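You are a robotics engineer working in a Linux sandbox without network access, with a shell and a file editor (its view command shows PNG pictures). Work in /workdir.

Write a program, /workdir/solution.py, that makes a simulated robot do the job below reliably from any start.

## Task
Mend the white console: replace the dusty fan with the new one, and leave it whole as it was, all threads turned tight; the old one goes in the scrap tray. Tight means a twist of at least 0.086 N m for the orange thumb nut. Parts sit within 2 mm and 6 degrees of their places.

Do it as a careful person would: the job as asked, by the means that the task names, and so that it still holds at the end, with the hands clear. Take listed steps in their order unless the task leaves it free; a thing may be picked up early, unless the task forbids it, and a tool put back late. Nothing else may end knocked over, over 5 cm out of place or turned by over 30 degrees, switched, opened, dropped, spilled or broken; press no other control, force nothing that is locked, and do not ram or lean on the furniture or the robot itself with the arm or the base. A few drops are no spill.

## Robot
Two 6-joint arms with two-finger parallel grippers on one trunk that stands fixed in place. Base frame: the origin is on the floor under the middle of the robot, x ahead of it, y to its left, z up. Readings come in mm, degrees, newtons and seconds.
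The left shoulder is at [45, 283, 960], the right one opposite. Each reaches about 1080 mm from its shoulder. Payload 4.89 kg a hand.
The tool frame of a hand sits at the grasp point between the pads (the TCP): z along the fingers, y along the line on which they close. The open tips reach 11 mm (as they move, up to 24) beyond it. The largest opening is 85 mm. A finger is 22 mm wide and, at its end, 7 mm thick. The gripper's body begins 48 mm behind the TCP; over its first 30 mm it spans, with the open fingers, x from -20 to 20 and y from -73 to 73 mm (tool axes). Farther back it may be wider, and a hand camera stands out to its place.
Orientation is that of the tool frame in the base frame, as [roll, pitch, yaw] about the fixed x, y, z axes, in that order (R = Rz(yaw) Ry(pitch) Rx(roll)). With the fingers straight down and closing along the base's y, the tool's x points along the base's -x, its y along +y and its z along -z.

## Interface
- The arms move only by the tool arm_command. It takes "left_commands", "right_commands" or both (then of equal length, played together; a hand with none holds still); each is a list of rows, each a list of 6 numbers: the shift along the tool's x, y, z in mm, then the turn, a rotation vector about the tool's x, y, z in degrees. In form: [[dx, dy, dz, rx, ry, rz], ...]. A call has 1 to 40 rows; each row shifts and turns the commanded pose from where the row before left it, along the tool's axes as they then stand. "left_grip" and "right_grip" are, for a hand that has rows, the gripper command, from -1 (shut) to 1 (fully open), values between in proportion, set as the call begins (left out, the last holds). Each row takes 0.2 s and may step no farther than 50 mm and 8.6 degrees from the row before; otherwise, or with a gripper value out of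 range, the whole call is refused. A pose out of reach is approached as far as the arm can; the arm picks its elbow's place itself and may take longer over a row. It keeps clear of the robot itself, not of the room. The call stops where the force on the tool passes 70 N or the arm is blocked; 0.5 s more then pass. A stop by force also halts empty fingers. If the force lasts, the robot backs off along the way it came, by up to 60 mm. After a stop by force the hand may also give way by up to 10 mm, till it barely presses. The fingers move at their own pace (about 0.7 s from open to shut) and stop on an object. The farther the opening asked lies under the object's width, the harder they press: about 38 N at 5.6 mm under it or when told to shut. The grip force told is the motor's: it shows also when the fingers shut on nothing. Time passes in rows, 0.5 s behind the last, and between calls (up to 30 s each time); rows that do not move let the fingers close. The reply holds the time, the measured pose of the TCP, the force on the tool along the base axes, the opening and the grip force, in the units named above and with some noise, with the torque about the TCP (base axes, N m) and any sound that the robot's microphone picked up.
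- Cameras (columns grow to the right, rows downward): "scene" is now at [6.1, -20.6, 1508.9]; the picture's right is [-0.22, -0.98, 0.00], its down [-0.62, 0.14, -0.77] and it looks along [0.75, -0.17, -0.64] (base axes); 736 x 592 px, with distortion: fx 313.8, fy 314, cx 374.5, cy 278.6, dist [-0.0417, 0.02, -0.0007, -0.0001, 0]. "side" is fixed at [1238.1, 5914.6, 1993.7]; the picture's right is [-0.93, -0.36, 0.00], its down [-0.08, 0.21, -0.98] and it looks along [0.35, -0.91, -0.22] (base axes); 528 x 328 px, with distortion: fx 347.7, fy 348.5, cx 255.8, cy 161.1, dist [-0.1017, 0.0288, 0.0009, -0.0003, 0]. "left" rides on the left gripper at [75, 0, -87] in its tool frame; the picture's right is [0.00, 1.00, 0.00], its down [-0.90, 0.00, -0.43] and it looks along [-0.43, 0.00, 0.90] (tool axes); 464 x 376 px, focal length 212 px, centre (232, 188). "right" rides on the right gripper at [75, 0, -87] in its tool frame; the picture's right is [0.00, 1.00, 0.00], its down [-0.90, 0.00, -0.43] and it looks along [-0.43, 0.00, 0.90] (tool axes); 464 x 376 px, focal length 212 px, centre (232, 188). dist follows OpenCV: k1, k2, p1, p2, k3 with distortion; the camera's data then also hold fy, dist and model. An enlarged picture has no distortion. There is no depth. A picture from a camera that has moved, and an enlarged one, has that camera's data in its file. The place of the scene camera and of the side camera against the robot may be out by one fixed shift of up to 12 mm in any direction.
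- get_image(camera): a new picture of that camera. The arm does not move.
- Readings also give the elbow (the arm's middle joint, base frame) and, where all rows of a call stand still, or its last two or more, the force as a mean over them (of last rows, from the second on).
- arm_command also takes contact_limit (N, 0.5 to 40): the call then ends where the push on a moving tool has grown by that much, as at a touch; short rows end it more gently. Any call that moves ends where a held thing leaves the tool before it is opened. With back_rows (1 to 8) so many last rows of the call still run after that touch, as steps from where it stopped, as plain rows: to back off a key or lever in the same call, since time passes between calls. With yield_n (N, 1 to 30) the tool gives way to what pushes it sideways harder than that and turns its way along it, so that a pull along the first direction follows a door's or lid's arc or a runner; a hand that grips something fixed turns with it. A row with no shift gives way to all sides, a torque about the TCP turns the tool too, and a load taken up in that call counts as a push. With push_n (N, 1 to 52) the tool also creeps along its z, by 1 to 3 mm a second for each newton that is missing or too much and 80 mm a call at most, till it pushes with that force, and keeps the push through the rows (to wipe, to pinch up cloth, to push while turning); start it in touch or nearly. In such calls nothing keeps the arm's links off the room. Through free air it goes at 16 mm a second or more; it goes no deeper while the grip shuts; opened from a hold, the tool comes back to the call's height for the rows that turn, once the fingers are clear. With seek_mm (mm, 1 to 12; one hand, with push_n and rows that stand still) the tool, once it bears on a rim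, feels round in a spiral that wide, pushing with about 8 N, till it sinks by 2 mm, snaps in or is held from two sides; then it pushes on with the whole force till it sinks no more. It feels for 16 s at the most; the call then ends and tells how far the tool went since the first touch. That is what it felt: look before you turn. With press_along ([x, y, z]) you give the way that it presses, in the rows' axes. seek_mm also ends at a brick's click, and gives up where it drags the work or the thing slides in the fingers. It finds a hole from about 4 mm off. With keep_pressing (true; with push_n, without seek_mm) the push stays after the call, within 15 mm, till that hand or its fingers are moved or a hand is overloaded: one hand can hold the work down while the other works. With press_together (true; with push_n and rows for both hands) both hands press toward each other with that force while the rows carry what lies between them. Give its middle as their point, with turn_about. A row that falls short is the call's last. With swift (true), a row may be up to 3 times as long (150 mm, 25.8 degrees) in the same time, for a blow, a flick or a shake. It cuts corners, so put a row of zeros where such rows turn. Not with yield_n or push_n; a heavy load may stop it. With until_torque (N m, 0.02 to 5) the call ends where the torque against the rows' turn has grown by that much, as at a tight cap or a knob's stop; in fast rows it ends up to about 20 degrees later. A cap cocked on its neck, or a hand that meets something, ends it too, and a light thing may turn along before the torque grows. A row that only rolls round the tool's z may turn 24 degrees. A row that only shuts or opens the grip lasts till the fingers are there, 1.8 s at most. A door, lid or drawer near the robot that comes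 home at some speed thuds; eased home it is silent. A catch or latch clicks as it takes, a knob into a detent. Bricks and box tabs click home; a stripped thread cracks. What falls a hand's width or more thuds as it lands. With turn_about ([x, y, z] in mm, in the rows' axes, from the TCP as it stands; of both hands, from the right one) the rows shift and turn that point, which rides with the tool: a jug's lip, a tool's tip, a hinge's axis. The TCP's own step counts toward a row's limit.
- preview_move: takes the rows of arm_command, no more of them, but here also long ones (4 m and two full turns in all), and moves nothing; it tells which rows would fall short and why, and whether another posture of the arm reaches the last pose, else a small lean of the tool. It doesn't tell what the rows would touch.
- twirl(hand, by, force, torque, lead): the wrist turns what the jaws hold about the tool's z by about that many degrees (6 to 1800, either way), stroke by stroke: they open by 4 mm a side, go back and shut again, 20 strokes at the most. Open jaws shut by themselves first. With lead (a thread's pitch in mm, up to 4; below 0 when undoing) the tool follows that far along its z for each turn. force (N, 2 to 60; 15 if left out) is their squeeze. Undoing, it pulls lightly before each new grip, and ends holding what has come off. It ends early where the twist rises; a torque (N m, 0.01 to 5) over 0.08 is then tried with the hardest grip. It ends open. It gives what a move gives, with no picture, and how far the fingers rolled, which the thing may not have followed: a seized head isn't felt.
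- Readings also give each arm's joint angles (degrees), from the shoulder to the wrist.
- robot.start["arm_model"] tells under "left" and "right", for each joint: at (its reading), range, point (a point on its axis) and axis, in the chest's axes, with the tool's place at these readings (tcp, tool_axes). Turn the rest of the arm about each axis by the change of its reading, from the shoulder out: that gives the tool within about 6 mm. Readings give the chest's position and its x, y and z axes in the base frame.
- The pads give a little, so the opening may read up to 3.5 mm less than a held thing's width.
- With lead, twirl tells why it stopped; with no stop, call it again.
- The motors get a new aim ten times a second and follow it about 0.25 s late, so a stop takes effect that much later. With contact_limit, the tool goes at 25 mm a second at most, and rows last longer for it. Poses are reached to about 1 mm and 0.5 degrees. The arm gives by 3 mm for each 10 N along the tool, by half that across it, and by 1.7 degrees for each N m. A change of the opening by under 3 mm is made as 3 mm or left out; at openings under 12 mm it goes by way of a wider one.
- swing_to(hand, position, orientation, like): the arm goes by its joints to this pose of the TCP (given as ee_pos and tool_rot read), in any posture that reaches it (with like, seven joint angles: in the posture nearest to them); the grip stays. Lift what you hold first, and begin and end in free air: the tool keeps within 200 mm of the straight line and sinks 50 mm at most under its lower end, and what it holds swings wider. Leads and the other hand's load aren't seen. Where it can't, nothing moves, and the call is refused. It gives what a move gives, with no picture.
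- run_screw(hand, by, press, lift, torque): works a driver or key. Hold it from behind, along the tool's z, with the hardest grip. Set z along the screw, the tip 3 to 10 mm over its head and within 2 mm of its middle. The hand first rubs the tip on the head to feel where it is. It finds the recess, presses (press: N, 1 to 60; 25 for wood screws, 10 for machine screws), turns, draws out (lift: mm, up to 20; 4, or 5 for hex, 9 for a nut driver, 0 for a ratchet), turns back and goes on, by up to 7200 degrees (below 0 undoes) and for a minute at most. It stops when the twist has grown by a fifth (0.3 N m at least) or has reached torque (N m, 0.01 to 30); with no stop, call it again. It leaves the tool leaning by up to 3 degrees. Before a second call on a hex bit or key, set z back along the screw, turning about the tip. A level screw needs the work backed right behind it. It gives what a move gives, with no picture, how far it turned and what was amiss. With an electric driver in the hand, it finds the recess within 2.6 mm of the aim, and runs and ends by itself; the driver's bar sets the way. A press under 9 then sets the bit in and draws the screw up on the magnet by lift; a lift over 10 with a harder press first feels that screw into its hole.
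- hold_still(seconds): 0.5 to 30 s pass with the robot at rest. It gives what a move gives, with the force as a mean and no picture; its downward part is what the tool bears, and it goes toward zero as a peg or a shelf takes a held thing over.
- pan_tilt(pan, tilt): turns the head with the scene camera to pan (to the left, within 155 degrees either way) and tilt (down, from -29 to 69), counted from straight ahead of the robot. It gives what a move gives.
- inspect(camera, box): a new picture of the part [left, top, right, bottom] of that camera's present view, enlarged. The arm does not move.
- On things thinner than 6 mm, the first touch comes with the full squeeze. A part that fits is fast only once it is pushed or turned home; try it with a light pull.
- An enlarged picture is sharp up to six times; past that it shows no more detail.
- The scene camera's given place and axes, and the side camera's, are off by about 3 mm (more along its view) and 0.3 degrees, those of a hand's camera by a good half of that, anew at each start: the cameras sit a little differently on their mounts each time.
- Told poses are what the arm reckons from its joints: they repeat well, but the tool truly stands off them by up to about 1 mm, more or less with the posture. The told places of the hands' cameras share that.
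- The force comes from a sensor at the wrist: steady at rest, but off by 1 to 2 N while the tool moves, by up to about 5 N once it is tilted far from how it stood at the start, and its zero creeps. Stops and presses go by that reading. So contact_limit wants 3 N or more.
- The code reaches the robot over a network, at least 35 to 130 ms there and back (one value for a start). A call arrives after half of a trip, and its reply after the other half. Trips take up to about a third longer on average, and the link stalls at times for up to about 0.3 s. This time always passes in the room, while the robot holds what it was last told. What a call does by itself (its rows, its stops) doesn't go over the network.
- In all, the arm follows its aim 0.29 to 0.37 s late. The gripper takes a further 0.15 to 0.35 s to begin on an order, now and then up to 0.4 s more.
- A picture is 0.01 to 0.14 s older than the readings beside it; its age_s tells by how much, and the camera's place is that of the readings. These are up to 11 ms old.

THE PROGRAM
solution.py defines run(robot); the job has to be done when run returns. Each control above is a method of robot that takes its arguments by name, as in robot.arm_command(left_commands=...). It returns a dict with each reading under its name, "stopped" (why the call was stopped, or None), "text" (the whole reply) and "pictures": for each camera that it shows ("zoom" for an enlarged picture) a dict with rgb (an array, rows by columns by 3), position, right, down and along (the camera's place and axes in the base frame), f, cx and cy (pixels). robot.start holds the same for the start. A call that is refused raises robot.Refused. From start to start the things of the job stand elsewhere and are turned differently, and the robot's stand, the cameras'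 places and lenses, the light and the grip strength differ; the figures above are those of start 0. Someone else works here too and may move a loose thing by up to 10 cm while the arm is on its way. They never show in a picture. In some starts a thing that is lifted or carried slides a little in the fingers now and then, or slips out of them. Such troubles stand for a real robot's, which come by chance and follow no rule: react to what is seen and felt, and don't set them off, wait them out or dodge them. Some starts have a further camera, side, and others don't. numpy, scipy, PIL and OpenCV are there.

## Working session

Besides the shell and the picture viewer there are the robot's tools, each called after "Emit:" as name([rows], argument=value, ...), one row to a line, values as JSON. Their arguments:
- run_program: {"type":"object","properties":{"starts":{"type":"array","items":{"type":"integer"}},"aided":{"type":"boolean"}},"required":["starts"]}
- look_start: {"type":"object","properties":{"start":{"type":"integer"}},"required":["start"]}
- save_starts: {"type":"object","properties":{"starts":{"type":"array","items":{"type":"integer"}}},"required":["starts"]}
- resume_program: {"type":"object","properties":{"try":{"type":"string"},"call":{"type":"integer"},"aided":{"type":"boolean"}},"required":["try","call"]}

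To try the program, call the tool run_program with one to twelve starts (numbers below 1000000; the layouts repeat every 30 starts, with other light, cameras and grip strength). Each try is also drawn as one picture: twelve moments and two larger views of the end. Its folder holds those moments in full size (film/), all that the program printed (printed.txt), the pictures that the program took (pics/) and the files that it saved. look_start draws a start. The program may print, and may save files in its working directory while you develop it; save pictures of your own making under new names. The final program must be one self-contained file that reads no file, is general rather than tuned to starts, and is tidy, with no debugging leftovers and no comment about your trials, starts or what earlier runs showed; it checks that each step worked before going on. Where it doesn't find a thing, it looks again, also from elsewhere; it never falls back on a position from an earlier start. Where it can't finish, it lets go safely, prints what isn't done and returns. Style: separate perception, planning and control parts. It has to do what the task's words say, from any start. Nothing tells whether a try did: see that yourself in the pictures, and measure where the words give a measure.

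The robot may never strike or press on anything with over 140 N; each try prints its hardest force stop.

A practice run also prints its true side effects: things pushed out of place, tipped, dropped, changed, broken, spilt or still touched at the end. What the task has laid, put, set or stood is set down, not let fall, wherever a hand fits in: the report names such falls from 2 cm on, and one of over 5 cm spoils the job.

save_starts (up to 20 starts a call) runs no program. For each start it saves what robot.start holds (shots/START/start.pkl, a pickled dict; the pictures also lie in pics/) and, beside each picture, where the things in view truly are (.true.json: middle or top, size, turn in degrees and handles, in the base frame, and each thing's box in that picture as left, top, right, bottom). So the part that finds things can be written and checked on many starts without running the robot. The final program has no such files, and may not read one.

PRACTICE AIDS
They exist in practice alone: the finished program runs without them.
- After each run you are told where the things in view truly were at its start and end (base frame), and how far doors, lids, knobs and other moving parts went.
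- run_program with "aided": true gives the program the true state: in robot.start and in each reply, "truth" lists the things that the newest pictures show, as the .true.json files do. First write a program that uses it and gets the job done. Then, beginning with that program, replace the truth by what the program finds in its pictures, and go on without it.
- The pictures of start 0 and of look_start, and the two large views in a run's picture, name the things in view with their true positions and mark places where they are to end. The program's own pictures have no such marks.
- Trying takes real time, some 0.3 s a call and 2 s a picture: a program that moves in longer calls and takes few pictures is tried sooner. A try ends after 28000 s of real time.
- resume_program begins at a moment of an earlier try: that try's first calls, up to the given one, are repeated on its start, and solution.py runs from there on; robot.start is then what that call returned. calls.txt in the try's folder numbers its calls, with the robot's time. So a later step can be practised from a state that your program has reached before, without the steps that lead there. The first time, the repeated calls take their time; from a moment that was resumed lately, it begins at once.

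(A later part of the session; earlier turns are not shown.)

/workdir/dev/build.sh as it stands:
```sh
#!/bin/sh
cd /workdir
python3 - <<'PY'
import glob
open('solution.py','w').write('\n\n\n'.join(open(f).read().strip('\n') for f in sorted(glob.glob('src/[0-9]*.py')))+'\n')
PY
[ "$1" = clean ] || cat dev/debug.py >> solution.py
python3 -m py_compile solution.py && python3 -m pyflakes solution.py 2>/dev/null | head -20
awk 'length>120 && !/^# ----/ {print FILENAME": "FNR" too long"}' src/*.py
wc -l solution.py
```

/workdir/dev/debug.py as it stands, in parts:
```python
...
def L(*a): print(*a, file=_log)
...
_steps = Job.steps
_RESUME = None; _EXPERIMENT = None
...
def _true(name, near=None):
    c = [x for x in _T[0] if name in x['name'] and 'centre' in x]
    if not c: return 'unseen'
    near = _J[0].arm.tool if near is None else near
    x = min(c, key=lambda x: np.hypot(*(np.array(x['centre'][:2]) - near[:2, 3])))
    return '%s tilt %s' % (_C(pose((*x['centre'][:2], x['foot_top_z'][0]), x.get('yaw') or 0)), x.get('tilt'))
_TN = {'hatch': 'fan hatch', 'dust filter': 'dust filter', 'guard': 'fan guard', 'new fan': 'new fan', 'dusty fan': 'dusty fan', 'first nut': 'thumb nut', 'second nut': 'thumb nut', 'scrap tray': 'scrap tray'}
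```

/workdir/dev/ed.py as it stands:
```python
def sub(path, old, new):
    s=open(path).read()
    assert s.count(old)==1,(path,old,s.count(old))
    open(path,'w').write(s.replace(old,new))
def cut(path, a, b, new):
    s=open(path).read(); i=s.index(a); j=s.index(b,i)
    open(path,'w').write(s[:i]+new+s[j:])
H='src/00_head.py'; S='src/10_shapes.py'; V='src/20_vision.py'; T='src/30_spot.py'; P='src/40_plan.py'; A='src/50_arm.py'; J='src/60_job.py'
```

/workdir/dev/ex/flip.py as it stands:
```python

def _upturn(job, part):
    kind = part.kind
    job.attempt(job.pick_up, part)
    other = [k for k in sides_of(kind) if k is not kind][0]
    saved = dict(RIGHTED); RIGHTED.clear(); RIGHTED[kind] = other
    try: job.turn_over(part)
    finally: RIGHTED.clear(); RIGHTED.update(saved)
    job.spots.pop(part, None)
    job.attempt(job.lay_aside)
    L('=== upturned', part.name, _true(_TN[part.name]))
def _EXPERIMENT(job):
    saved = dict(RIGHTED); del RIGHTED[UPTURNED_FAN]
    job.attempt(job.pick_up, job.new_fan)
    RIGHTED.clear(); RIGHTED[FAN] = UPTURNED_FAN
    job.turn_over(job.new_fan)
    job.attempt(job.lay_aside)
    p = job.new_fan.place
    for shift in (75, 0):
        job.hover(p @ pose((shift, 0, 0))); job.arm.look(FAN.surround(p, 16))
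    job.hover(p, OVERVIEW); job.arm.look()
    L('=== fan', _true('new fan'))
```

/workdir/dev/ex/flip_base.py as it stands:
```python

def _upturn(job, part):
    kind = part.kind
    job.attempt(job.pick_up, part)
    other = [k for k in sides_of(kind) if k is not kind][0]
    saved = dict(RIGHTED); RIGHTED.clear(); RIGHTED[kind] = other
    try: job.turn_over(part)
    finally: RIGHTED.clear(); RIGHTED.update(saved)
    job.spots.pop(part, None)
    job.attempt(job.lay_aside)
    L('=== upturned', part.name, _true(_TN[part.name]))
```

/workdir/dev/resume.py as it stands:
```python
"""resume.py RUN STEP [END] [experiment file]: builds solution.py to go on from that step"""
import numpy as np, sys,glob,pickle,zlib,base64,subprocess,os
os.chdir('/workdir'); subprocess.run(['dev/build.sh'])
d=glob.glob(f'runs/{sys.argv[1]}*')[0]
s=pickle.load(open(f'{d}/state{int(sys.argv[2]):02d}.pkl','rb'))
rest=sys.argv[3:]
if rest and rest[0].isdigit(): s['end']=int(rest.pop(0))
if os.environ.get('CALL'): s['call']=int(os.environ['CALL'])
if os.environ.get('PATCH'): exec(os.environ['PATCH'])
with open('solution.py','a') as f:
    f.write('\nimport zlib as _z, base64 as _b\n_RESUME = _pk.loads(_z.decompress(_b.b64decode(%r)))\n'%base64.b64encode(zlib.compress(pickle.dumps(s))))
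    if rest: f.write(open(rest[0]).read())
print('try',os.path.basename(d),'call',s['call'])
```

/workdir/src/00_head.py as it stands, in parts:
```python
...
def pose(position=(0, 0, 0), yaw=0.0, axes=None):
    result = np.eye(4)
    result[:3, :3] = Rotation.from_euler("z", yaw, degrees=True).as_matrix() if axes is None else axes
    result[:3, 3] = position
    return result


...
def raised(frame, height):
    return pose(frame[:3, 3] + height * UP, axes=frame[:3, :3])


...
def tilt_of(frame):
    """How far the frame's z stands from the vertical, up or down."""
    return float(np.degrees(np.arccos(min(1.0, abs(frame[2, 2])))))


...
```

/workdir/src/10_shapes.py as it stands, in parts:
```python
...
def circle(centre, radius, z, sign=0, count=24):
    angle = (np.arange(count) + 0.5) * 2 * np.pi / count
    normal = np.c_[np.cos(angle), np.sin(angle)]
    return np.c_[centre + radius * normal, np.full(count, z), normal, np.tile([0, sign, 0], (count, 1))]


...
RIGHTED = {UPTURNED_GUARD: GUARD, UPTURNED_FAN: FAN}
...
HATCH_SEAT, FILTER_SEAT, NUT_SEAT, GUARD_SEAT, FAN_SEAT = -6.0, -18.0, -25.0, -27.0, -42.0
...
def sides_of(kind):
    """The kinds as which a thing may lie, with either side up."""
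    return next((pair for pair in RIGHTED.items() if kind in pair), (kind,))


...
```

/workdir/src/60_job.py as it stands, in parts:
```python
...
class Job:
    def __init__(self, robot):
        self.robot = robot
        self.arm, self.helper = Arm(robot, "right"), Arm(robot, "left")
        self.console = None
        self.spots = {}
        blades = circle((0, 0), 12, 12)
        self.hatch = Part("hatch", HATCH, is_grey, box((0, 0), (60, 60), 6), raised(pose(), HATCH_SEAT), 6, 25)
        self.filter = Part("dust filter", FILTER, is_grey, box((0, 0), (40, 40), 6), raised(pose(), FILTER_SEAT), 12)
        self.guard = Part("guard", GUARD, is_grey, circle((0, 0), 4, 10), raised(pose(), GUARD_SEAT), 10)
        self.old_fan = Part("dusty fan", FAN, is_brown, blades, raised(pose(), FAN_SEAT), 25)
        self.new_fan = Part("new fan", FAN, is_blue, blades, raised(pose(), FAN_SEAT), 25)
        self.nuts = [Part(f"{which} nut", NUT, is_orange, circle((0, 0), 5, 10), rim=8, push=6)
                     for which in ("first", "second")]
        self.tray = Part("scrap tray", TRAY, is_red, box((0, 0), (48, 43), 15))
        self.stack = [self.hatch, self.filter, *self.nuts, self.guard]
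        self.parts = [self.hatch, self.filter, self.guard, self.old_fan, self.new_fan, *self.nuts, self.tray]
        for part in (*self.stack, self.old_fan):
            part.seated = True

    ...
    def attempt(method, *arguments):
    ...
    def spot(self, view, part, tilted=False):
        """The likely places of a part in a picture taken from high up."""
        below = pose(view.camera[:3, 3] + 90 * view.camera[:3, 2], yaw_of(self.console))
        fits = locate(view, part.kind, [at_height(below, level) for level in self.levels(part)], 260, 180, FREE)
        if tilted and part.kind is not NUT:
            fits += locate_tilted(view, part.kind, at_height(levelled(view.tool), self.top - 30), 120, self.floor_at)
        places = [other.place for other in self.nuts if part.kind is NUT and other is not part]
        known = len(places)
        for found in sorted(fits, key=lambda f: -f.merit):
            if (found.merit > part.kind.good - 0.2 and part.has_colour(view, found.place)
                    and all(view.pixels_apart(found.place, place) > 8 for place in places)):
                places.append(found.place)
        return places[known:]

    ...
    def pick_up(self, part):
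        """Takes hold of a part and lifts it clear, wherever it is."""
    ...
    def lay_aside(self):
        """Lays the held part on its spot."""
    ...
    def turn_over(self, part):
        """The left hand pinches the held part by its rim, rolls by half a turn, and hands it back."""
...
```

```bash
cd /workdir && python3 - <<'E'
exec(open('dev/ed.py').read())
sub(J,'''        for found in sorted(fits, key=lambda f: -f.merit):
            if (found.merit >''','''        for found in sorted(fits, key=lambda f: 0.002 * tilt_of(f.place) - f.merit):
            if (found.merit >''')
sub(J,'''circle((0, 0), 4, 10), raised(pose(), GUARD_SEAT)''','''circle((0, 0), 4, 6), raised(pose(), GUARD_SEAT)''')
E
cat dev/ex/flip_base.py > dev/ex/flip.py; cat >> dev/ex/flip.py <<'E'
def _EXPERIMENT(job):
    todo = _steps(job)[_RESUME['step']:]
    _upturn(job, job.new_fan)
    job.new_fan.kind = FAN; job.new_fan.dropped = True
    job.attempt(*todo.pop(0)[1:])
    _upturn(job, job.guard)
    job.guard.kind = GUARD; job.guard.dropped = True
    for s in todo: job.attempt(*s[1:])
E
grep -c slipped runs/04[12]*/printed.txt | tr '\n' ' '; python3 dev/resume.py 041_start55 8 dev/ex/flip.py
```

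```text
runs/041_start53/printed.txt:0 runs/041_start54/printed.txt:0 runs/041_start55/printed.txt:0 runs/041_start56/printed.txt:0 runs/041_start58/printed.txt:0 runs/041_start59/printed.txt:1 runs/041_start60/printed.txt:0 runs/041_start61/printed.txt:0 runs/041_start62/printed.txt:0 runs/041_start63/printed.txt:0 runs/041_start64/printed.txt:0 runs/041_start65/printed.txt:0 runs/042_start66/printed.txt:1 runs/042_start67/printed.txt:0 runs/042_start68/printed.txt:0 runs/042_start69/printed.txt:0 runs/042_start70/printed.txt:0 runs/042_start71/printed.txt:1 runs/042_start72/printed.txt:0 runs/042_start73/printed.txt:1 runs/042_start74/printed.txt:1 runs/042_start75/printed.txt:0 runs/042_start76/printed.txt:0 runs/042_start77/printed.txt:0 1786 solution.py
try 041_start55 call 166
```

Emit:
resume_program(try="041_start55", call=166, aided=true)

```text
start 55: the program ran to its end; ended at 773 s after 233 calls; force stops 0; side effects: none; picture: runs/047_start55/film.png
truly, at the start (base frame, mm): new fan middle [473.0, 152.0, 757.0], turned -66.0 degrees; fan hatch middle [711.0, 32.0, 821.0], turned -45.0 degrees; scrap top [626.0, 251.0, 754.0], turned -45.0 degrees; yellow small plug middle [534.0, 394.0, 749.0], turned 135.0 degrees; blue flat plug middle [512.0, 426.0, 749.0], turned 135.0 degrees; purple small plug middle [478.0, 445.0, 749.0], turned 135.0 degrees; scrap tray middle [626.0, 251.0, 762.0], turned -45.0 degrees; red flat plug middle [457.0, 478.0, 749.0], turned 135.0 degrees; green small plug middle [423.0, 498.0, 749.0], turned 135.0 degrees; yellow lead middle [633.0, 494.0, 747.0]; blue lead middle [614.0, 527.0, 747.0]; purple lead middle [578.0, 545.0, 747.0]; lead mat middle [582.0, 549.0, 742.0], turned -45.0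 degrees; red lead middle [559.0, 580.0, 747.0]; green lead middle [523.0, 598.0, 747.0]; white console middle [711.0, 32.0, 784.0], turned -45.0 degrees
truly, at the end (base frame, mm): new fan middle [710.0, 32.0, 783.0], turned -45.0 degrees; fan guard middle [569.0, 124.0, 762.0], turned 154.0 degrees; dust filter middle [371.0, 303.0, 747.0], turned -45.0 degrees; orange thumb nut middle [549.0, 97.0, 755.0], turned -117.0 degrees; orange thumb nut middle [578.0, 136.0, 756.0], turned -91.0 degrees; fan hatch middle [900.0, -145.0, 759.0], turned -46.0 degrees; dusty fan middle [624.0, 252.0, 761.0], turned -45.0 degrees; scrap top [626.0, 251.0, 754.0], turned -45.0 degrees; scrap tray middle [626.0, 251.0, 762.0], turned -45.0 degrees; white console middle [710.0, 32.0, 784.0], turned -45.0 degrees; console work board middle [732.0, 53.0, 749.0], turned -45.0 degrees; yellow small plug middle [534.0, 394.0, 749.0], turned 135.0 degrees; blue flat plug middle [512.0, 426.0, 749.0], turned 135.0 degrees; purple small plug middle [478.0, 445.0, 749.0], turned 135.0 degrees; red flat plug middle [457.0, 478.0, 749.0], turned 135.0 degrees; yellow lead middle [633.0, 494.0, 747.0]
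Setback: the guard slipped out of the fingers.
Traceback (most recent call last):
  File "solution.py", line 1777, in run
    try: _run(r)
         ~~~~^^^
  File "solution.py", line 1663, in run
    job.attempt(*steps[0][1:])
    ~~~~~~~~~~~^^^^^^^^^^^^^^^
  File "solution.py", line 1170, in attempt
    return method(*arguments)
  File "solution.py", line 1806, in _EXPERIMENT
    _upturn(job, job.guard)
    ~~~~~~~^^^^^^^^^^^^^^^^
  File "solution.py", line 1796, in _upturn
    try: job.turn_over(part)
         ~~~~~~~~~~~~~^^^^^^
  File "solution.py", line 1731, in g
    try: r = f(self, *a, **k)
             ~^^^^^^^^^^^^^^^
  File "solution.py", line 1492, in turn_over
    part.kind, part.dropped = RIGHTED[part.kind], True
                              ~~~~~~~^^^^^^^^^^^
KeyError: Kind(shape=array([[22.75, 19.  , 10.  , ...,  0.  ,  0.  ,  0.  ],
       [24.25, 19.  , 10.  , ...,  0.  ,  0.  ,  0.  ],
       [25.75, 19.  , 10.  , ...,  0.  ,  0.  ,  0.  ],
       ...,
       [ 8.52, -2.89, 10.  , ...,  0.  ,  0.  ,  0.  ],
       [ 8.83, -1.76, 10.  , ...,  0.  ,  0.  ,  0.  ],
       [ 8.98, -0.59, 10.  , ...,  0.  ,  0.  ,  0.  ]], shape=(336, 8)), half=(31, 31), face=10, height=10, period=90, grain=0.6, channel=(0.3, 0.5, 0.2), grip_width=55, grip_floor=2.5, good=0.55, thickness=2)
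time 773.3 calls 399 views 36
```

```bash
cd /workdir && cut -c1-210 runs/047_start55/log.txt | grep -v "TRUE [^nf]" | grep -v "hatch\|view\|LEFT" | grep -n -B12 -A25 "slipped" | head -120; grep -n "^===\|^[a-z!]" runs/047_start55/log.txt | cut -c1-100 | head -90
```

```text
153-    held [-0.57  0.   -0.21  0.   -0.2  -0.  ]
154-  #271 t538  n6 {'_limit': 16.0} [411.62 -76.76 -37.04] y0.07 t0.16 j43 F [0.1, 0.3, -1.1] Tz 0.03 w 17.7 42.4 
155-      TRUE fan guard [410.04 -76.79 -65.24] y-0.13 t0.08 tilt 0 {}
156-  #272 t539  n3 {} [411.78 -76.61  50.36] y0.07 t0.16 j43 F [-0.4, 0.1, -0.4] Tz -0.03 w 17.7 41.3 
157-      TRUE fan guard [410.83 -77.41  22.76] y-0.13 t0.08 tilt 0 {}
158-turn_over guard t539 #272
159-present guard t539 #272
160-  #273 t542  n9 {} [411.78 -76.61  50.66] y-164.93 t0.27 j-152 F [-0.3, -0.2, -0.3] Tz -0.01 w 17.7 41.5 
161-      TRUE fan guard [412.95 -76.71  22.76] y-165.13 t0.08 tilt 0 {}
162-  #274 t544  n14 {} [ 79.17 -48.05  80.84] y-164.94 t14.27 j-136 F [-1.3, 0.0, -0.6] Tz -0.04 w 0.0 33.6 stopped in row 8 the held thing left the tool
163-      TRUE fan guard [172.55 -32.42 -69.06] y-156.13 t0.08 tilt 179 {}
164-  #275 t545  n1 {'t_grip': -0.32} [ 79.24 -47.98  81.04] y-164.94 t14.37 j-136 F [-0.7, -0.7, -0.5] Tz -0.05 w 28.7 0.0 
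165:!! present Mishap the guard slipped out of the fingers
166:!! turn_over Mishap the guard slipped out of the fingers
167-  #276 t548  n9 {} [ 79.32 -47.91  81.14] y-1.64 t14.48 j60 F [-0.4, -0.5, -1.1] Tz -0.01 w 28.7 0.1 
168-  #277 t550  n5 {'t_grip': 1.0} [-0.51 -0.39 49.97] y0.27 t0.35 j70 F [0.2, -0.1, 0.1] Tz 0.0 w 85.2 0.1 
169-    fit v18 CONSOLE [ 0.25 -0.06  0.02] y-0.02 t0.02 vs guess [ 0.25 -0.06  0.02 -0.01 -0.02 -0.02] q [1.0, 0.89, 0.89, 0.88] seen 0.95 0.1s
170-    fit v19 FAN [  0.08   0.12 -41.89] y-0.26 t0.00 vs guess [ 0.08  0.12  0.11 -0.    0.   -0.26] q [0.94, 0.26, 0.19] seen 0.78 0.0s
171-close_on new fan t550 #279
172-  #280 t552  n3 {'t_grip': 0.67} [ 0.46 -0.27 50.16] y-0.21 t0.45 j70 F [-0.6, 0.4, 0.2] Tz 0.0 w 71.2 0.0 
173-  #281 t556  n14 {'_limit': 6} [ 0.46 -0.24 -3.65] y-0.21 t0.28 j70 F [0.0, 0.3, 0.3] Tz 0.03 w 71.2 0.1 
174-  #282 t558  n7 {'_limit': 6} [  0.37  -0.32 -18.84] y-0.21 t0.37 j70 F [-0.4, 0.1, 0.2] Tz 0.01 w 71.2 0.0 
175-  #283 t559  n1 {'t_grip': 0.45} [  0.37  -0.46 -18.74] y-0.21 t0.20 j70 F [-0.6, 0.1, -0.4] Tz -0.01 w 61.2 0.1 
176-  #284 t561  n1 {'t_grip': -1.0} [  0.37  -0.32 -18.54] y-0.31 t0.28 j70 F [-0.1, 0.1, -0.7] Tz -0.01 w 60.0 41.2 
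177-    held [-0.39  0.   -0.55 -0.    0.3   0.  ]
178-  #285 t564  n12 {'_limit': 16.0} [ 0.48 -0.37  9.76] y-0.31 t0.28 j70 F [0.1, 0.0, -0.8] Tz -0.02 w 60.0 41.1 
179-      TRUE new fan [ -0.12  -0.81 -13.94] y-0.11 t0.09 tilt 0 {}
180-  #286 t565  n2 {} [ 0.46 -0.27 50.26] y-0.31 t0.28 j70 F [-0.2, -0.6, -1.9] Tz -0.02 w 60.0 41.2 
181-      TRUE new fan [ 0.64 -0.08 27.05] y-0.11 t0.09 tilt 0 {}
182-turn_over new fan t565 #286
183-present new fan t565 #286
184-  #287 t568  n9 {} [ 0.46  0.01 49.45] y-165.21 t0.23 j-125 F [-0.2, 0.1, -1.2] Tz -0.02 w 60.0 41.4 
185-      TRUE new fan [ 0.64 -0.08 26.05] y-165.11 t0.09 tilt 1 {}
186-  #288 t570  n6 {} [-160.25  -27.99  102.58] y-164.52 t25.58 j-124 F [-1.0, -0.3, -0.7] Tz -0.07 w 60.0 41.9 
187-      TRUE new fan [-166.95  -30.12   68.29] y-164.11 t0.09 tilt 25 {}
188-measure_held  t570 #288
189-    fit v20 FAN [-169.76  -30.73   81.37] y-164.15 t25.40 vs guess [ 0.18  0.13  0.06 -0.26 -0.17  0.28] q [0.95, 0.95, 0.95, 0.95] seen 0.75 0.4s
190-    held [-0.2   0.13 -0.49 -0.26  0.13  0.28]
191-      TRUE new fan [-166.95  -30.12   68.29] y-164.11 t0.09 tilt 25 {}
1:find new fan t0 #166
2:examine new fan t0 #166
17:close_on new fan t348 #171
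28:turn_over new fan t368 #178
29:present new fan t368 #178
34:measure_held  t372 #180
51:take_back new fan t390 #190
66:lay_aside  t411 #202
67:survey  t411 #202
78:measure_held  t417 #206
82:set_down  t417 #207
90:=== upturned new fan [-239.44  -68.26  -67.61] y-0.13 t0.08 tilt 180
91:put_in new fan t426 #211
92:take new fan t426 #211
93:find new fan t426 #211
98:examine new fan t429 #214
107:close_on new fan t438 #218
118:turn_over new fan t457 #225
119:present new fan t457 #225
124:measure_held  t462 #227
141:take_back new fan t480 #237
157:lower_over_seat new fan t499 #249
164:measure_held  t504 #252
183:find guard t515 #261
184:examine guard t515 #261
194:close_on guard t520 #265
205:turn_over guard t539 #272
206:present guard t539 #272
212:!! present Mishap the guard slipped out of the fingers
213:!! turn_over Mishap the guard slipped out of the fingers
220:close_on new fan t550 #279
231:turn_over new fan t565 #286
232:present new fan t565 #286
237:measure_held  t570 #288
253:take_back new fan t588 #298
270:lay_aside  t607 #310
271:survey  t607 #310
279:measure_held  t614 #314
283:set_down  t614 #315
291:=== upturned new fan [-240.73  -68.27  -67.59] y-0.11 t0.09 tilt 180
292:put_in new fan t622 #319
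293:take new fan t622 #319
294:find new fan t622 #319
299:examine new fan t625 #322
308:close_on new fan t634 #326
319:turn_over new fan t653 #333
320:present new fan t653 #333
325:measure_held  t658 #335
340:take_back new fan t676 #345
356:lower_over_seat new fan t696 #357
362:measure_held  t700 #360
382:find guard t714 #371
386:examine guard t716 #373
395:close_on guard t725 #377
407:turn_over guard t744 #384
408:present guard t744 #384
413:measure_held  t749 #386
```

```bash
cd /workdir && cat runs/03[2-9]*/printed.txt runs/04[0-2]*/printed.txt | grep slipped | sort | uniq -c; ls -d runs/03[2-9]* runs/04[0-2]* | wc -l
cat > dev/ex/flip_base.py <<'E'

def _upturn(job, part):
    def once():
        if job.arm.load is not part: job.pick_up(part)
        kind = part.kind
        if kind not in RIGHTED:
            other = [k for k in sides_of(kind) if k is not kind][0]
            saved = dict(RIGHTED); RIGHTED.clear(); RIGHTED[kind] = other
            try: job.turn_over(part)
            finally: RIGHTED.clear(); RIGHTED.update(saved)
        job.lay_aside()
    job.attempt(once)
    L('=== upturned', part.name, _true(_TN[part.name]))
    part.kind = RIGHTED[part.kind]; part.dropped = True
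E
cat dev/ex/flip_base.py > dev/ex/flip.py; cat >> dev/ex/flip.py <<'E'
def _EXPERIMENT(job):
    todo = _steps(job)[_RESUME['step']:]
    _upturn(job, job.guard)
    job.attempt(*todo[0][1:])
E
for d in runs/04[12]_start*; do s=${d##*start}; echo -n "$(basename $d):$((s%30)) "; done; python3 dev/resume.py 041_start53 9 dev/ex/flip.py;  python3 dev/resume.py 039_start52 9 dev/ex/flip.py
```

```text
      4 Setback: the dust filter slipped out of the fingers.
      3 Setback: the first nut slipped out of the fingers.
     10 Setback: the guard slipped out of the fingers.
      5 Setback: the hatch slipped out of the fingers.
      4 Setback: the new fan slipped out of the fingers.
      1 Stopped: the first nut slipped out of the fingers. Not done: take out the first nut; take out the second nut; take out the guard; put the dusty fan in the scrap tray; fit the new fan; fit the guard; fit the second nut; fit the first nut; fit the dust filter; fit the hatch; check the work.
87
041_start53:23 041_start54:24 041_start55:25 041_start56:26 041_start58:28 041_start59:29 041_start60:0 041_start61:1 041_start62:2 041_start63:3 041_start64:4 041_start65:5 042_start66:6 042_start67:7 042_start68:8 042_start69:9 042_start70:10 042_start71:11 042_start72:12 042_start73:13 042_start74:14 042_start75:15 042_start76:16 042_start77:17 1786 solution.py
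try 041_start53 call 192
1786 solution.py
try 039_start52 call 219
```

Emit:
resume_program(try="039_start52", call=219, aided=true)

```text
start 52: the program ran to its end; ended at 601 s after 97 calls; force stops 0; side effects: none; picture: runs/048_start52/film.png
truly, at the start (base frame, mm): new fan middle [324.0, -269.0, 757.0], turned -3.0 degrees; fan hatch middle [425.0, -530.0, 821.0], turned -90.0 degrees; scrap top [447.0, -289.0, 754.0], turned 131.0 degrees; white console middle [425.0, -530.0, 784.0], turned -90.0 degrees; console work board middle [455.0, -530.0, 749.0], turned -90.0 degrees; purple small plug middle [553.0, -73.0, 749.0], turned 90.0 degrees; red flat plug middle [562.0, -35.0, 749.0], turned 90.0 degrees; green small plug middle [552.0, 3.0, 749.0], turned 90.0 degrees; blue flat plug middle [564.0, -111.0, 749.0], turned 90.0 degrees; yellow small plug middle [556.0, -149.0, 749.0], turned 90.0 degrees; scrap tray middle [447.0, -289.0, 762.0], turned 131.0 degrees
truly, at the end (base frame, mm): new fan middle [425.0, -530.0, 783.0], turned -90.0 degrees; fan guard middle [425.0, -530.0, 796.0], turned -90.0 degrees; dust filter middle [394.0, -790.0, 757.0], turned -90.0 degrees; orange thumb nut middle [525.0, -369.0, 755.0], turned -112.0 degrees; orange thumb nut middle [573.0, -373.0, 755.0], turned -114.0 degrees; fan hatch middle [379.0, -87.0, 749.0], turned -90.0 degrees; dusty fan middle [446.0, -287.0, 761.0], turned -138.0 degrees; scrap top [447.0, -289.0, 754.0], turned 131.0 degrees; white console middle [425.0, -530.0, 784.0], turned -90.0 degrees; console work board middle [455.0, -530.0, 749.0], turned -90.0 degrees; scrap tray middle [447.0, -289.0, 762.0], turned 131.0 degrees; console leaflet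 middle [815.0, -458.0, 873.0], turned -90.0 degrees
time 600.8 calls 316 views 16
```

```bash
cd /workdir && dev/build.sh && wc -l solution.py src/*.py && cat dev/build.sh
```

```text
1786 solution.py
  1786 solution.py
    98 src/00_head.py
   157 src/10_shapes.py
   381 src/20_vision.py
   114 src/30_spot.py
   201 src/40_plan.py
   170 src/50_arm.py
   547 src/60_job.py
  3454 total
#!/bin/sh
cd /workdir
python3 - <<'PY'
import glob
open('solution.py','w').write('\n\n\n'.join(open(f).read().strip('\n') for f in sorted(glob.glob('src/[0-9]*.py')))+'\n')
PY
[ "$1" = clean ] || cat dev/debug.py >> solution.py
python3 -m py_compile solution.py && python3 -m pyflakes solution.py 2>/dev/null | head -20
awk 'length>120 && !/^# ----/ {print FILENAME": "FNR" too long"}' src/*.py
wc -l solution.py
```

```bash
cd /workdir && cat src/00_head.py src/10_shapes.py
```

```text
"""Replace the dusty fan of the white console.

From the top down the console holds a hatch, a dust filter, two thumb nuts, a wire guard and the fan,
which sits on two studs. The right hand takes these out one by one, lays them on free spots, puts the
old fan in the scrap tray, and builds the stack up again round the new fan.

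Lengths are in mm and angles in degrees. A pose is a 4 x 4 matrix in the base frame.
"""
from copy import copy
from dataclasses import dataclass, replace
from itertools import product

import cv2
import numpy as np
from scipy.spatial.transform import Rotation

UP = np.array([0.0, 0.0, 1.0])


# ======================================================================================================
# Poses
# ======================================================================================================

def pose(position=(0, 0, 0), yaw=0.0, axes=None):
    result = np.eye(4)
    result[:3, :3] = Rotation.from_euler("z", yaw, degrees=True).as_matrix() if axes is None else axes
    result[:3, 3] = position
    return result


def twist(step):
    """The pose of a shift and a rotation vector, six numbers in all."""
    return pose(step[:3], axes=Rotation.from_rotvec(step[3:], degrees=True).as_matrix())


def untwist(frame):
    return np.r_[frame[:3, 3], Rotation.from_matrix(frame[:3, :3]).as_rotvec(degrees=True)]


def inverse(frame):
    return pose(-frame[:3, :3].T @ frame[:3, 3], axes=frame[:3, :3].T)


def carry(frame, points):
    return np.asarray(points, float) @ frame[:3, :3].T + frame[:3, 3]


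def raised(frame, height):
    return pose(frame[:3, 3] + height * UP, axes=frame[:3, :3])


def at_height(frame, z):
    return raised(frame, z - frame[2, 3])


def heading(way):
    return float(np.degrees(np.arctan2(way[1], way[0])))


def yaw_of(frame):
    return heading(frame[:3, 0])


def tilt_of(frame):
    """How far the frame's z stands from the vertical, up or down."""
    return float(np.degrees(np.arccos(min(1.0, abs(frame[2, 2])))))


def levelled(frame):
    return pose(frame[:3, 3], yaw_of(frame))


def trued(frame, limit=2.0):
    """The pose, levelled if it is tilted by no more than a measurement may be out."""
    return levelled(frame) if tilt_of(frame) < limit else frame


def eased(frame, limit):
    """The pose, tilted back toward the level as far as it is tilted beyond a limit."""
    excess = max(tilt_of(frame) - limit, 0)
    axis = np.cross(frame[:3, 2], UP) / np.sin(np.radians(limit + excess))
    return pose(frame[:3, 3], axes=Rotation.from_rotvec(excess * axis, degrees=True).as_matrix() @ frame[:3, :3])


def apart(a, b):
    """The distance of two poses, seen from above."""
    return float(np.linalg.norm(a[:2, 3] - b[:2, 3]))


def wrap(angle, period=360.0):
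    return (angle + period / 2) % period - period / 2


def turned_near(frame, yaw, period):
    """The pose, among those that look alike every period degrees, whose yaw is nearest to the given one."""
    return frame @ pose(yaw=period * round(wrap(yaw - yaw_of(frame)) / period))


# ======================================================================================================
# Perception: what the things look like
# ======================================================================================================
# A shape is a set of points on a thing's edges, one row each: position (3), the normal in the plane of
# the edge (3), a sign (1 if the normal points to the brighter side, -1 to the darker, 0 if unknown) and
# a side (1 if the edge shows only where its normal points toward the camera, -1 only away from it).

def edge(start, end, z, sign=0, spacing=3.0):
    """A straight edge. Its normal points to the right of the way from start to end."""
    start, end = np.array(start, float), np.array(end, float)
    length = np.linalg.norm(end - start)
    count = max(1, round(length / spacing))
    way = (end - start) / length
    xy = start + np.outer((np.arange(count) + 0.5) / count * length, way)
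    return np.c_[xy, np.tile([z, way[1], -way[0], 0.0, sign, 0], (count, 1))]


def box(centre, half, z, sign=0, spacing=3.0, corner=0.0):
    """The four sides of a rectangle, less its corners, with the normals outward."""
    (x, y), (a, b) = centre, half
    c, d = a - corner, b - corner
    return np.vstack([edge((x - c, y - b), (x + c, y - b), z, sign, spacing),
                      edge((x + a, y - d), (x + a, y + d), z, sign, spacing),
                      edge((x + c, y + b), (x - c, y + b), z, sign, spacing),
                      edge((x - a, y + d), (x - a, y - d), z, sign, spacing)])


def circle(centre, radius, z, sign=0, count=24):
    angle = (np.arange(count) + 0.5) * 2 * np.pi / count
    normal = np.c_[np.cos(angle), np.sin(angle)]
    return np.c_[centre + radius * normal, np.full(count, z), normal, np.tile([0, sign, 0], (count, 1))]


def spun(shape, *angles):
    """Copies of a shape, turned about its z."""
    turns = [pose(yaw=angle) for angle in angles]
    return np.vstack([np.c_[carry(t, shape[:, :3]), carry(t, shape[:, 3:6]), shape[:, 6:]] for t in turns])


def spokes(inner, outer, half, z):
    """Both sides of four bars along the diagonals."""
    return spun(np.vstack([edge((inner, y), (outer, y), z, 0, 2) for y in (-half, half)]), 45, 135, 225, 315)


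def lifted(shape, height):
    return shape + [0, 0, height, 0, 0, 0, 0, 0]


def near_side(shape):
    return shape + [0, 0, 0, 0, 0, 0, 0, 1]


def far_side(shape):
    return shape - [0, 0, 0, 0, 0, 0, 0, 1]


@dataclass(eq=False)
class Kind:
    """A sort of thing. Its frame sits in the middle of its underside."""
    shape: np.ndarray
    half: tuple             # half of its length and of its width
    face: float             # the height of the face that holds most of the shape
    height: float
    period: float           # it looks the same after a turn by this much
    grain: float = 1.0      # the size of a pixel in a search for it
    channel: tuple = (0.3, 0.5, 0.2)    # the mix of red, green and blue to which the signs apply
    grip_width: float = 0.0
    grip_floor: float = 0.0             # the height down to which the finger tips may reach
    good: float = 0.7                   # the least quality of a true fit
    thickness: float = 0.0              # of its rim, which ends at the face

    @property
    def radius(self):
        return float(np.hypot(*self.half))

    @property
    def body(self):
        """A box round the thing, with its low and its high corner."""
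        return np.array([[(-self.half[0], -self.half[1], 0), (*self.half, self.face)]], float)

    @property
    def corners(self):
        return np.array(list(product(*zip(*self.body[0]))))

    def surround(self, place, margin):
        """The corners of a box that is a margin wider than the thing at this place."""
        return carry(place, self.corners + margin * np.sign(self.corners * [1, 1, 0]))


STUD_PITCH = 25.0           # the studs stand this far from the middle along both of the console's axes
MESH_PITCH = 2.2            # of the dust filter's wires
QUARTERS = (0, 90, 180, 270)

CONSOLE_VENTS = spun(np.vstack([box((80 + 6 * i, 0), (1.0, 70), 0, 1, 10, 0.5) for i in range(6)]), 0, 180)
HATCH_VENTS = spun(np.vstack([box((0, 18 + 6 * i), (52, 1.2), 6, 1, 8, 0.7) for i in range(7)]), 0, 180)
HATCH_SHAPE = np.vstack([HATCH_VENTS, far_side(box((0, 0), (29.6, 6.7), 17, 1, 3, 3)),
                         near_side(box((0, 0), (30, 7), 6.5, 1, 3, 3))])
FILTER_SHAPE = np.vstack([box((0, 0), (53.75, 53.75), 6, 1, 5, 2), box((0, 0), (22, 6), 14, -1, 2, 1),
                          far_side(box((0, 0), (59.7, 59.7), 6, 0, 8, 2)),
                          near_side(box((0, 0), (59.7, 59.7), 0, 0, 8, 2))])
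FAN_FRAME = np.vstack([box((0, 0), (30, 30), 15, 0, 2.5, 5), circle((0, 0), 27.25, 15, 0, 48),
                       near_side(box((0, 0), (30, 30), 0, 0, 2.5, 5))])
FAN_SHAPE = np.vstack([FAN_FRAME, spun(circle((25, 25), 2.5, 15, 1, 10), *QUARTERS), circle((0, 0), 8.5, 14, 0, 24)])
UPTURNED_FAN_SHAPE = np.vstack([FAN_FRAME, spun(circle((25, 25), 3.45, 15, 0, 10), *QUARTERS),
                                circle((0, 0), 11, 15, 0, 24), spokes(13, 26, 1.15, 15)])
GUARD_WIRES = np.vstack([spun(box((25, 25), (6, 6), 2, 0, 1.5, 3), *QUARTERS), spokes(12, 27, 1.5, 2),
                         spun(circle((25, 25), 2.5, 2, 0, 10), *QUARTERS),
                         *[circle((0, 0), r + side, 1.85, 0, 20) for r in (15, 21, 27) for side in (-0.6, 0.4)]])
GUARD_SHAPE = np.vstack([GUARD_WIRES, circle((0, 0), 9, 9.5, 0, 48)])
UPTURNED_GUARD_SHAPE = lifted(np.vstack([GUARD_WIRES, circle((0, 0), 9, 2, 0, 48)]), 8)
NUT_SHAPE = np.vstack([circle((0, 0), 8.0, 10, -1, 48), circle((0, 0), 2.2, 10, 1, 16),
                       near_side(circle((0, 0), 7.9, 1.8, -1, 48))])
TRAY_SHAPE = box((0, 0), (57.5, 52.5), 25, -1, 4, 10)

HATCH = Kind(HATCH_SHAPE, (65, 65), 6, 18, 180, grip_width=14, grip_floor=6)
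FILTER = Kind(FILTER_SHAPE, (59.7, 59.7), 6, 14, 180, grip_width=12, grip_floor=6)
GUARD = Kind(GUARD_SHAPE, (31, 31), 2, 10, 90, grain=0.6, grip_width=18, grip_floor=2.5, good=0.55, thickness=2)
UPTURNED_GUARD = replace(GUARD, shape=UPTURNED_GUARD_SHAPE, face=10, grip_width=55)
FAN = Kind(FAN_SHAPE, (30, 30), 15, 15, 90, grain=0.8, grip_width=60, grip_floor=3, good=0.55, thickness=15)
UPTURNED_FAN = replace(FAN, shape=UPTURNED_FAN_SHAPE)
NUT = Kind(NUT_SHAPE, (8, 8), 10, 10, 1, grain=0.6, channel=(1.0, -0.4, -0.6), grip_width=16, grip_floor=0.3,
           good=0.55)
TRAY = Kind(TRAY_SHAPE, (57.5, 52.5), 25, 25, 180, grain=1.5)
RIGHTED = {UPTURNED_GUARD: GUARD, UPTURNED_FAN: FAN}

# The console's frame sits in the middle of its top, with x along its length. Heights count from there.
CONSOLE = Kind(np.vstack([CONSOLE_VENTS, box((0, 0), (65.5, 65.5), 0, 1, 5, 3)]), (125, 90), 0, 0, 180)
CLOSED_CONSOLE = Kind(np.vstack([CONSOLE_VENTS, lifted(HATCH_SHAPE, -6)]), (125, 90), 0, 12, 180)
HATCH_SEAT, FILTER_SEAT, NUT_SEAT, GUARD_SEAT, FAN_SEAT = -6.0, -18.0, -25.0, -27.0, -42.0
STUD_TOP, BOARD_TOP, BENCH_TOP = -17.0, -68.0, -78.0
TRAY_FLOOR = 4.0
WELL_HALF = 52.0
WELL_EDGES = np.vstack([box((0, 0), (half, half), z)[:, :3] for half, z in ((65.5, 0), (60, -6), (WELL_HALF, -18))])
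CONSOLE_BODY = np.array([[(-128, -93, -68), (128, 93, 1)]], float)


def sides_of(kind):
    """The kinds as which a thing may lie, with either side up."""
    return next((pair for pair in RIGHTED.items() if kind in pair), (kind,))


def tip_reach(opening):
    """How far the finger tips stand out beyond the TCP."""
    return float(np.interp(opening, [0, 14, 26, 40, 60, 70, 85], [24.2, 24.4, 23.8, 22.2, 18.8, 16.1, 11.0]))


def gripper_boxes(opening):
    """The hand as boxes in the tool frame, each with its low and its high corner."""
    inner, tip = opening / 2, tip_reach(opening)
    finger = [[(-11.5, inner, tip - 39), (11.5, inner + 8, tip)],
              [(-8, inner + 6, tip - 50), (8, inner + 15, tip - 14)],
              [(-14, inner + 5, tip - 55), (14, inner + 26, tip - 31)],
              [(-20, min(inner + 2, 30), -75), (20, min(inner + 40, 73), tip - 42)]]
    other = [[(low[0], -high[1], low[2]), (high[0], -low[1], high[2])] for low, high in finger]
    return np.array(finger + other + [[(-30, -42, -150), (30, 42, -62)]], float)
```

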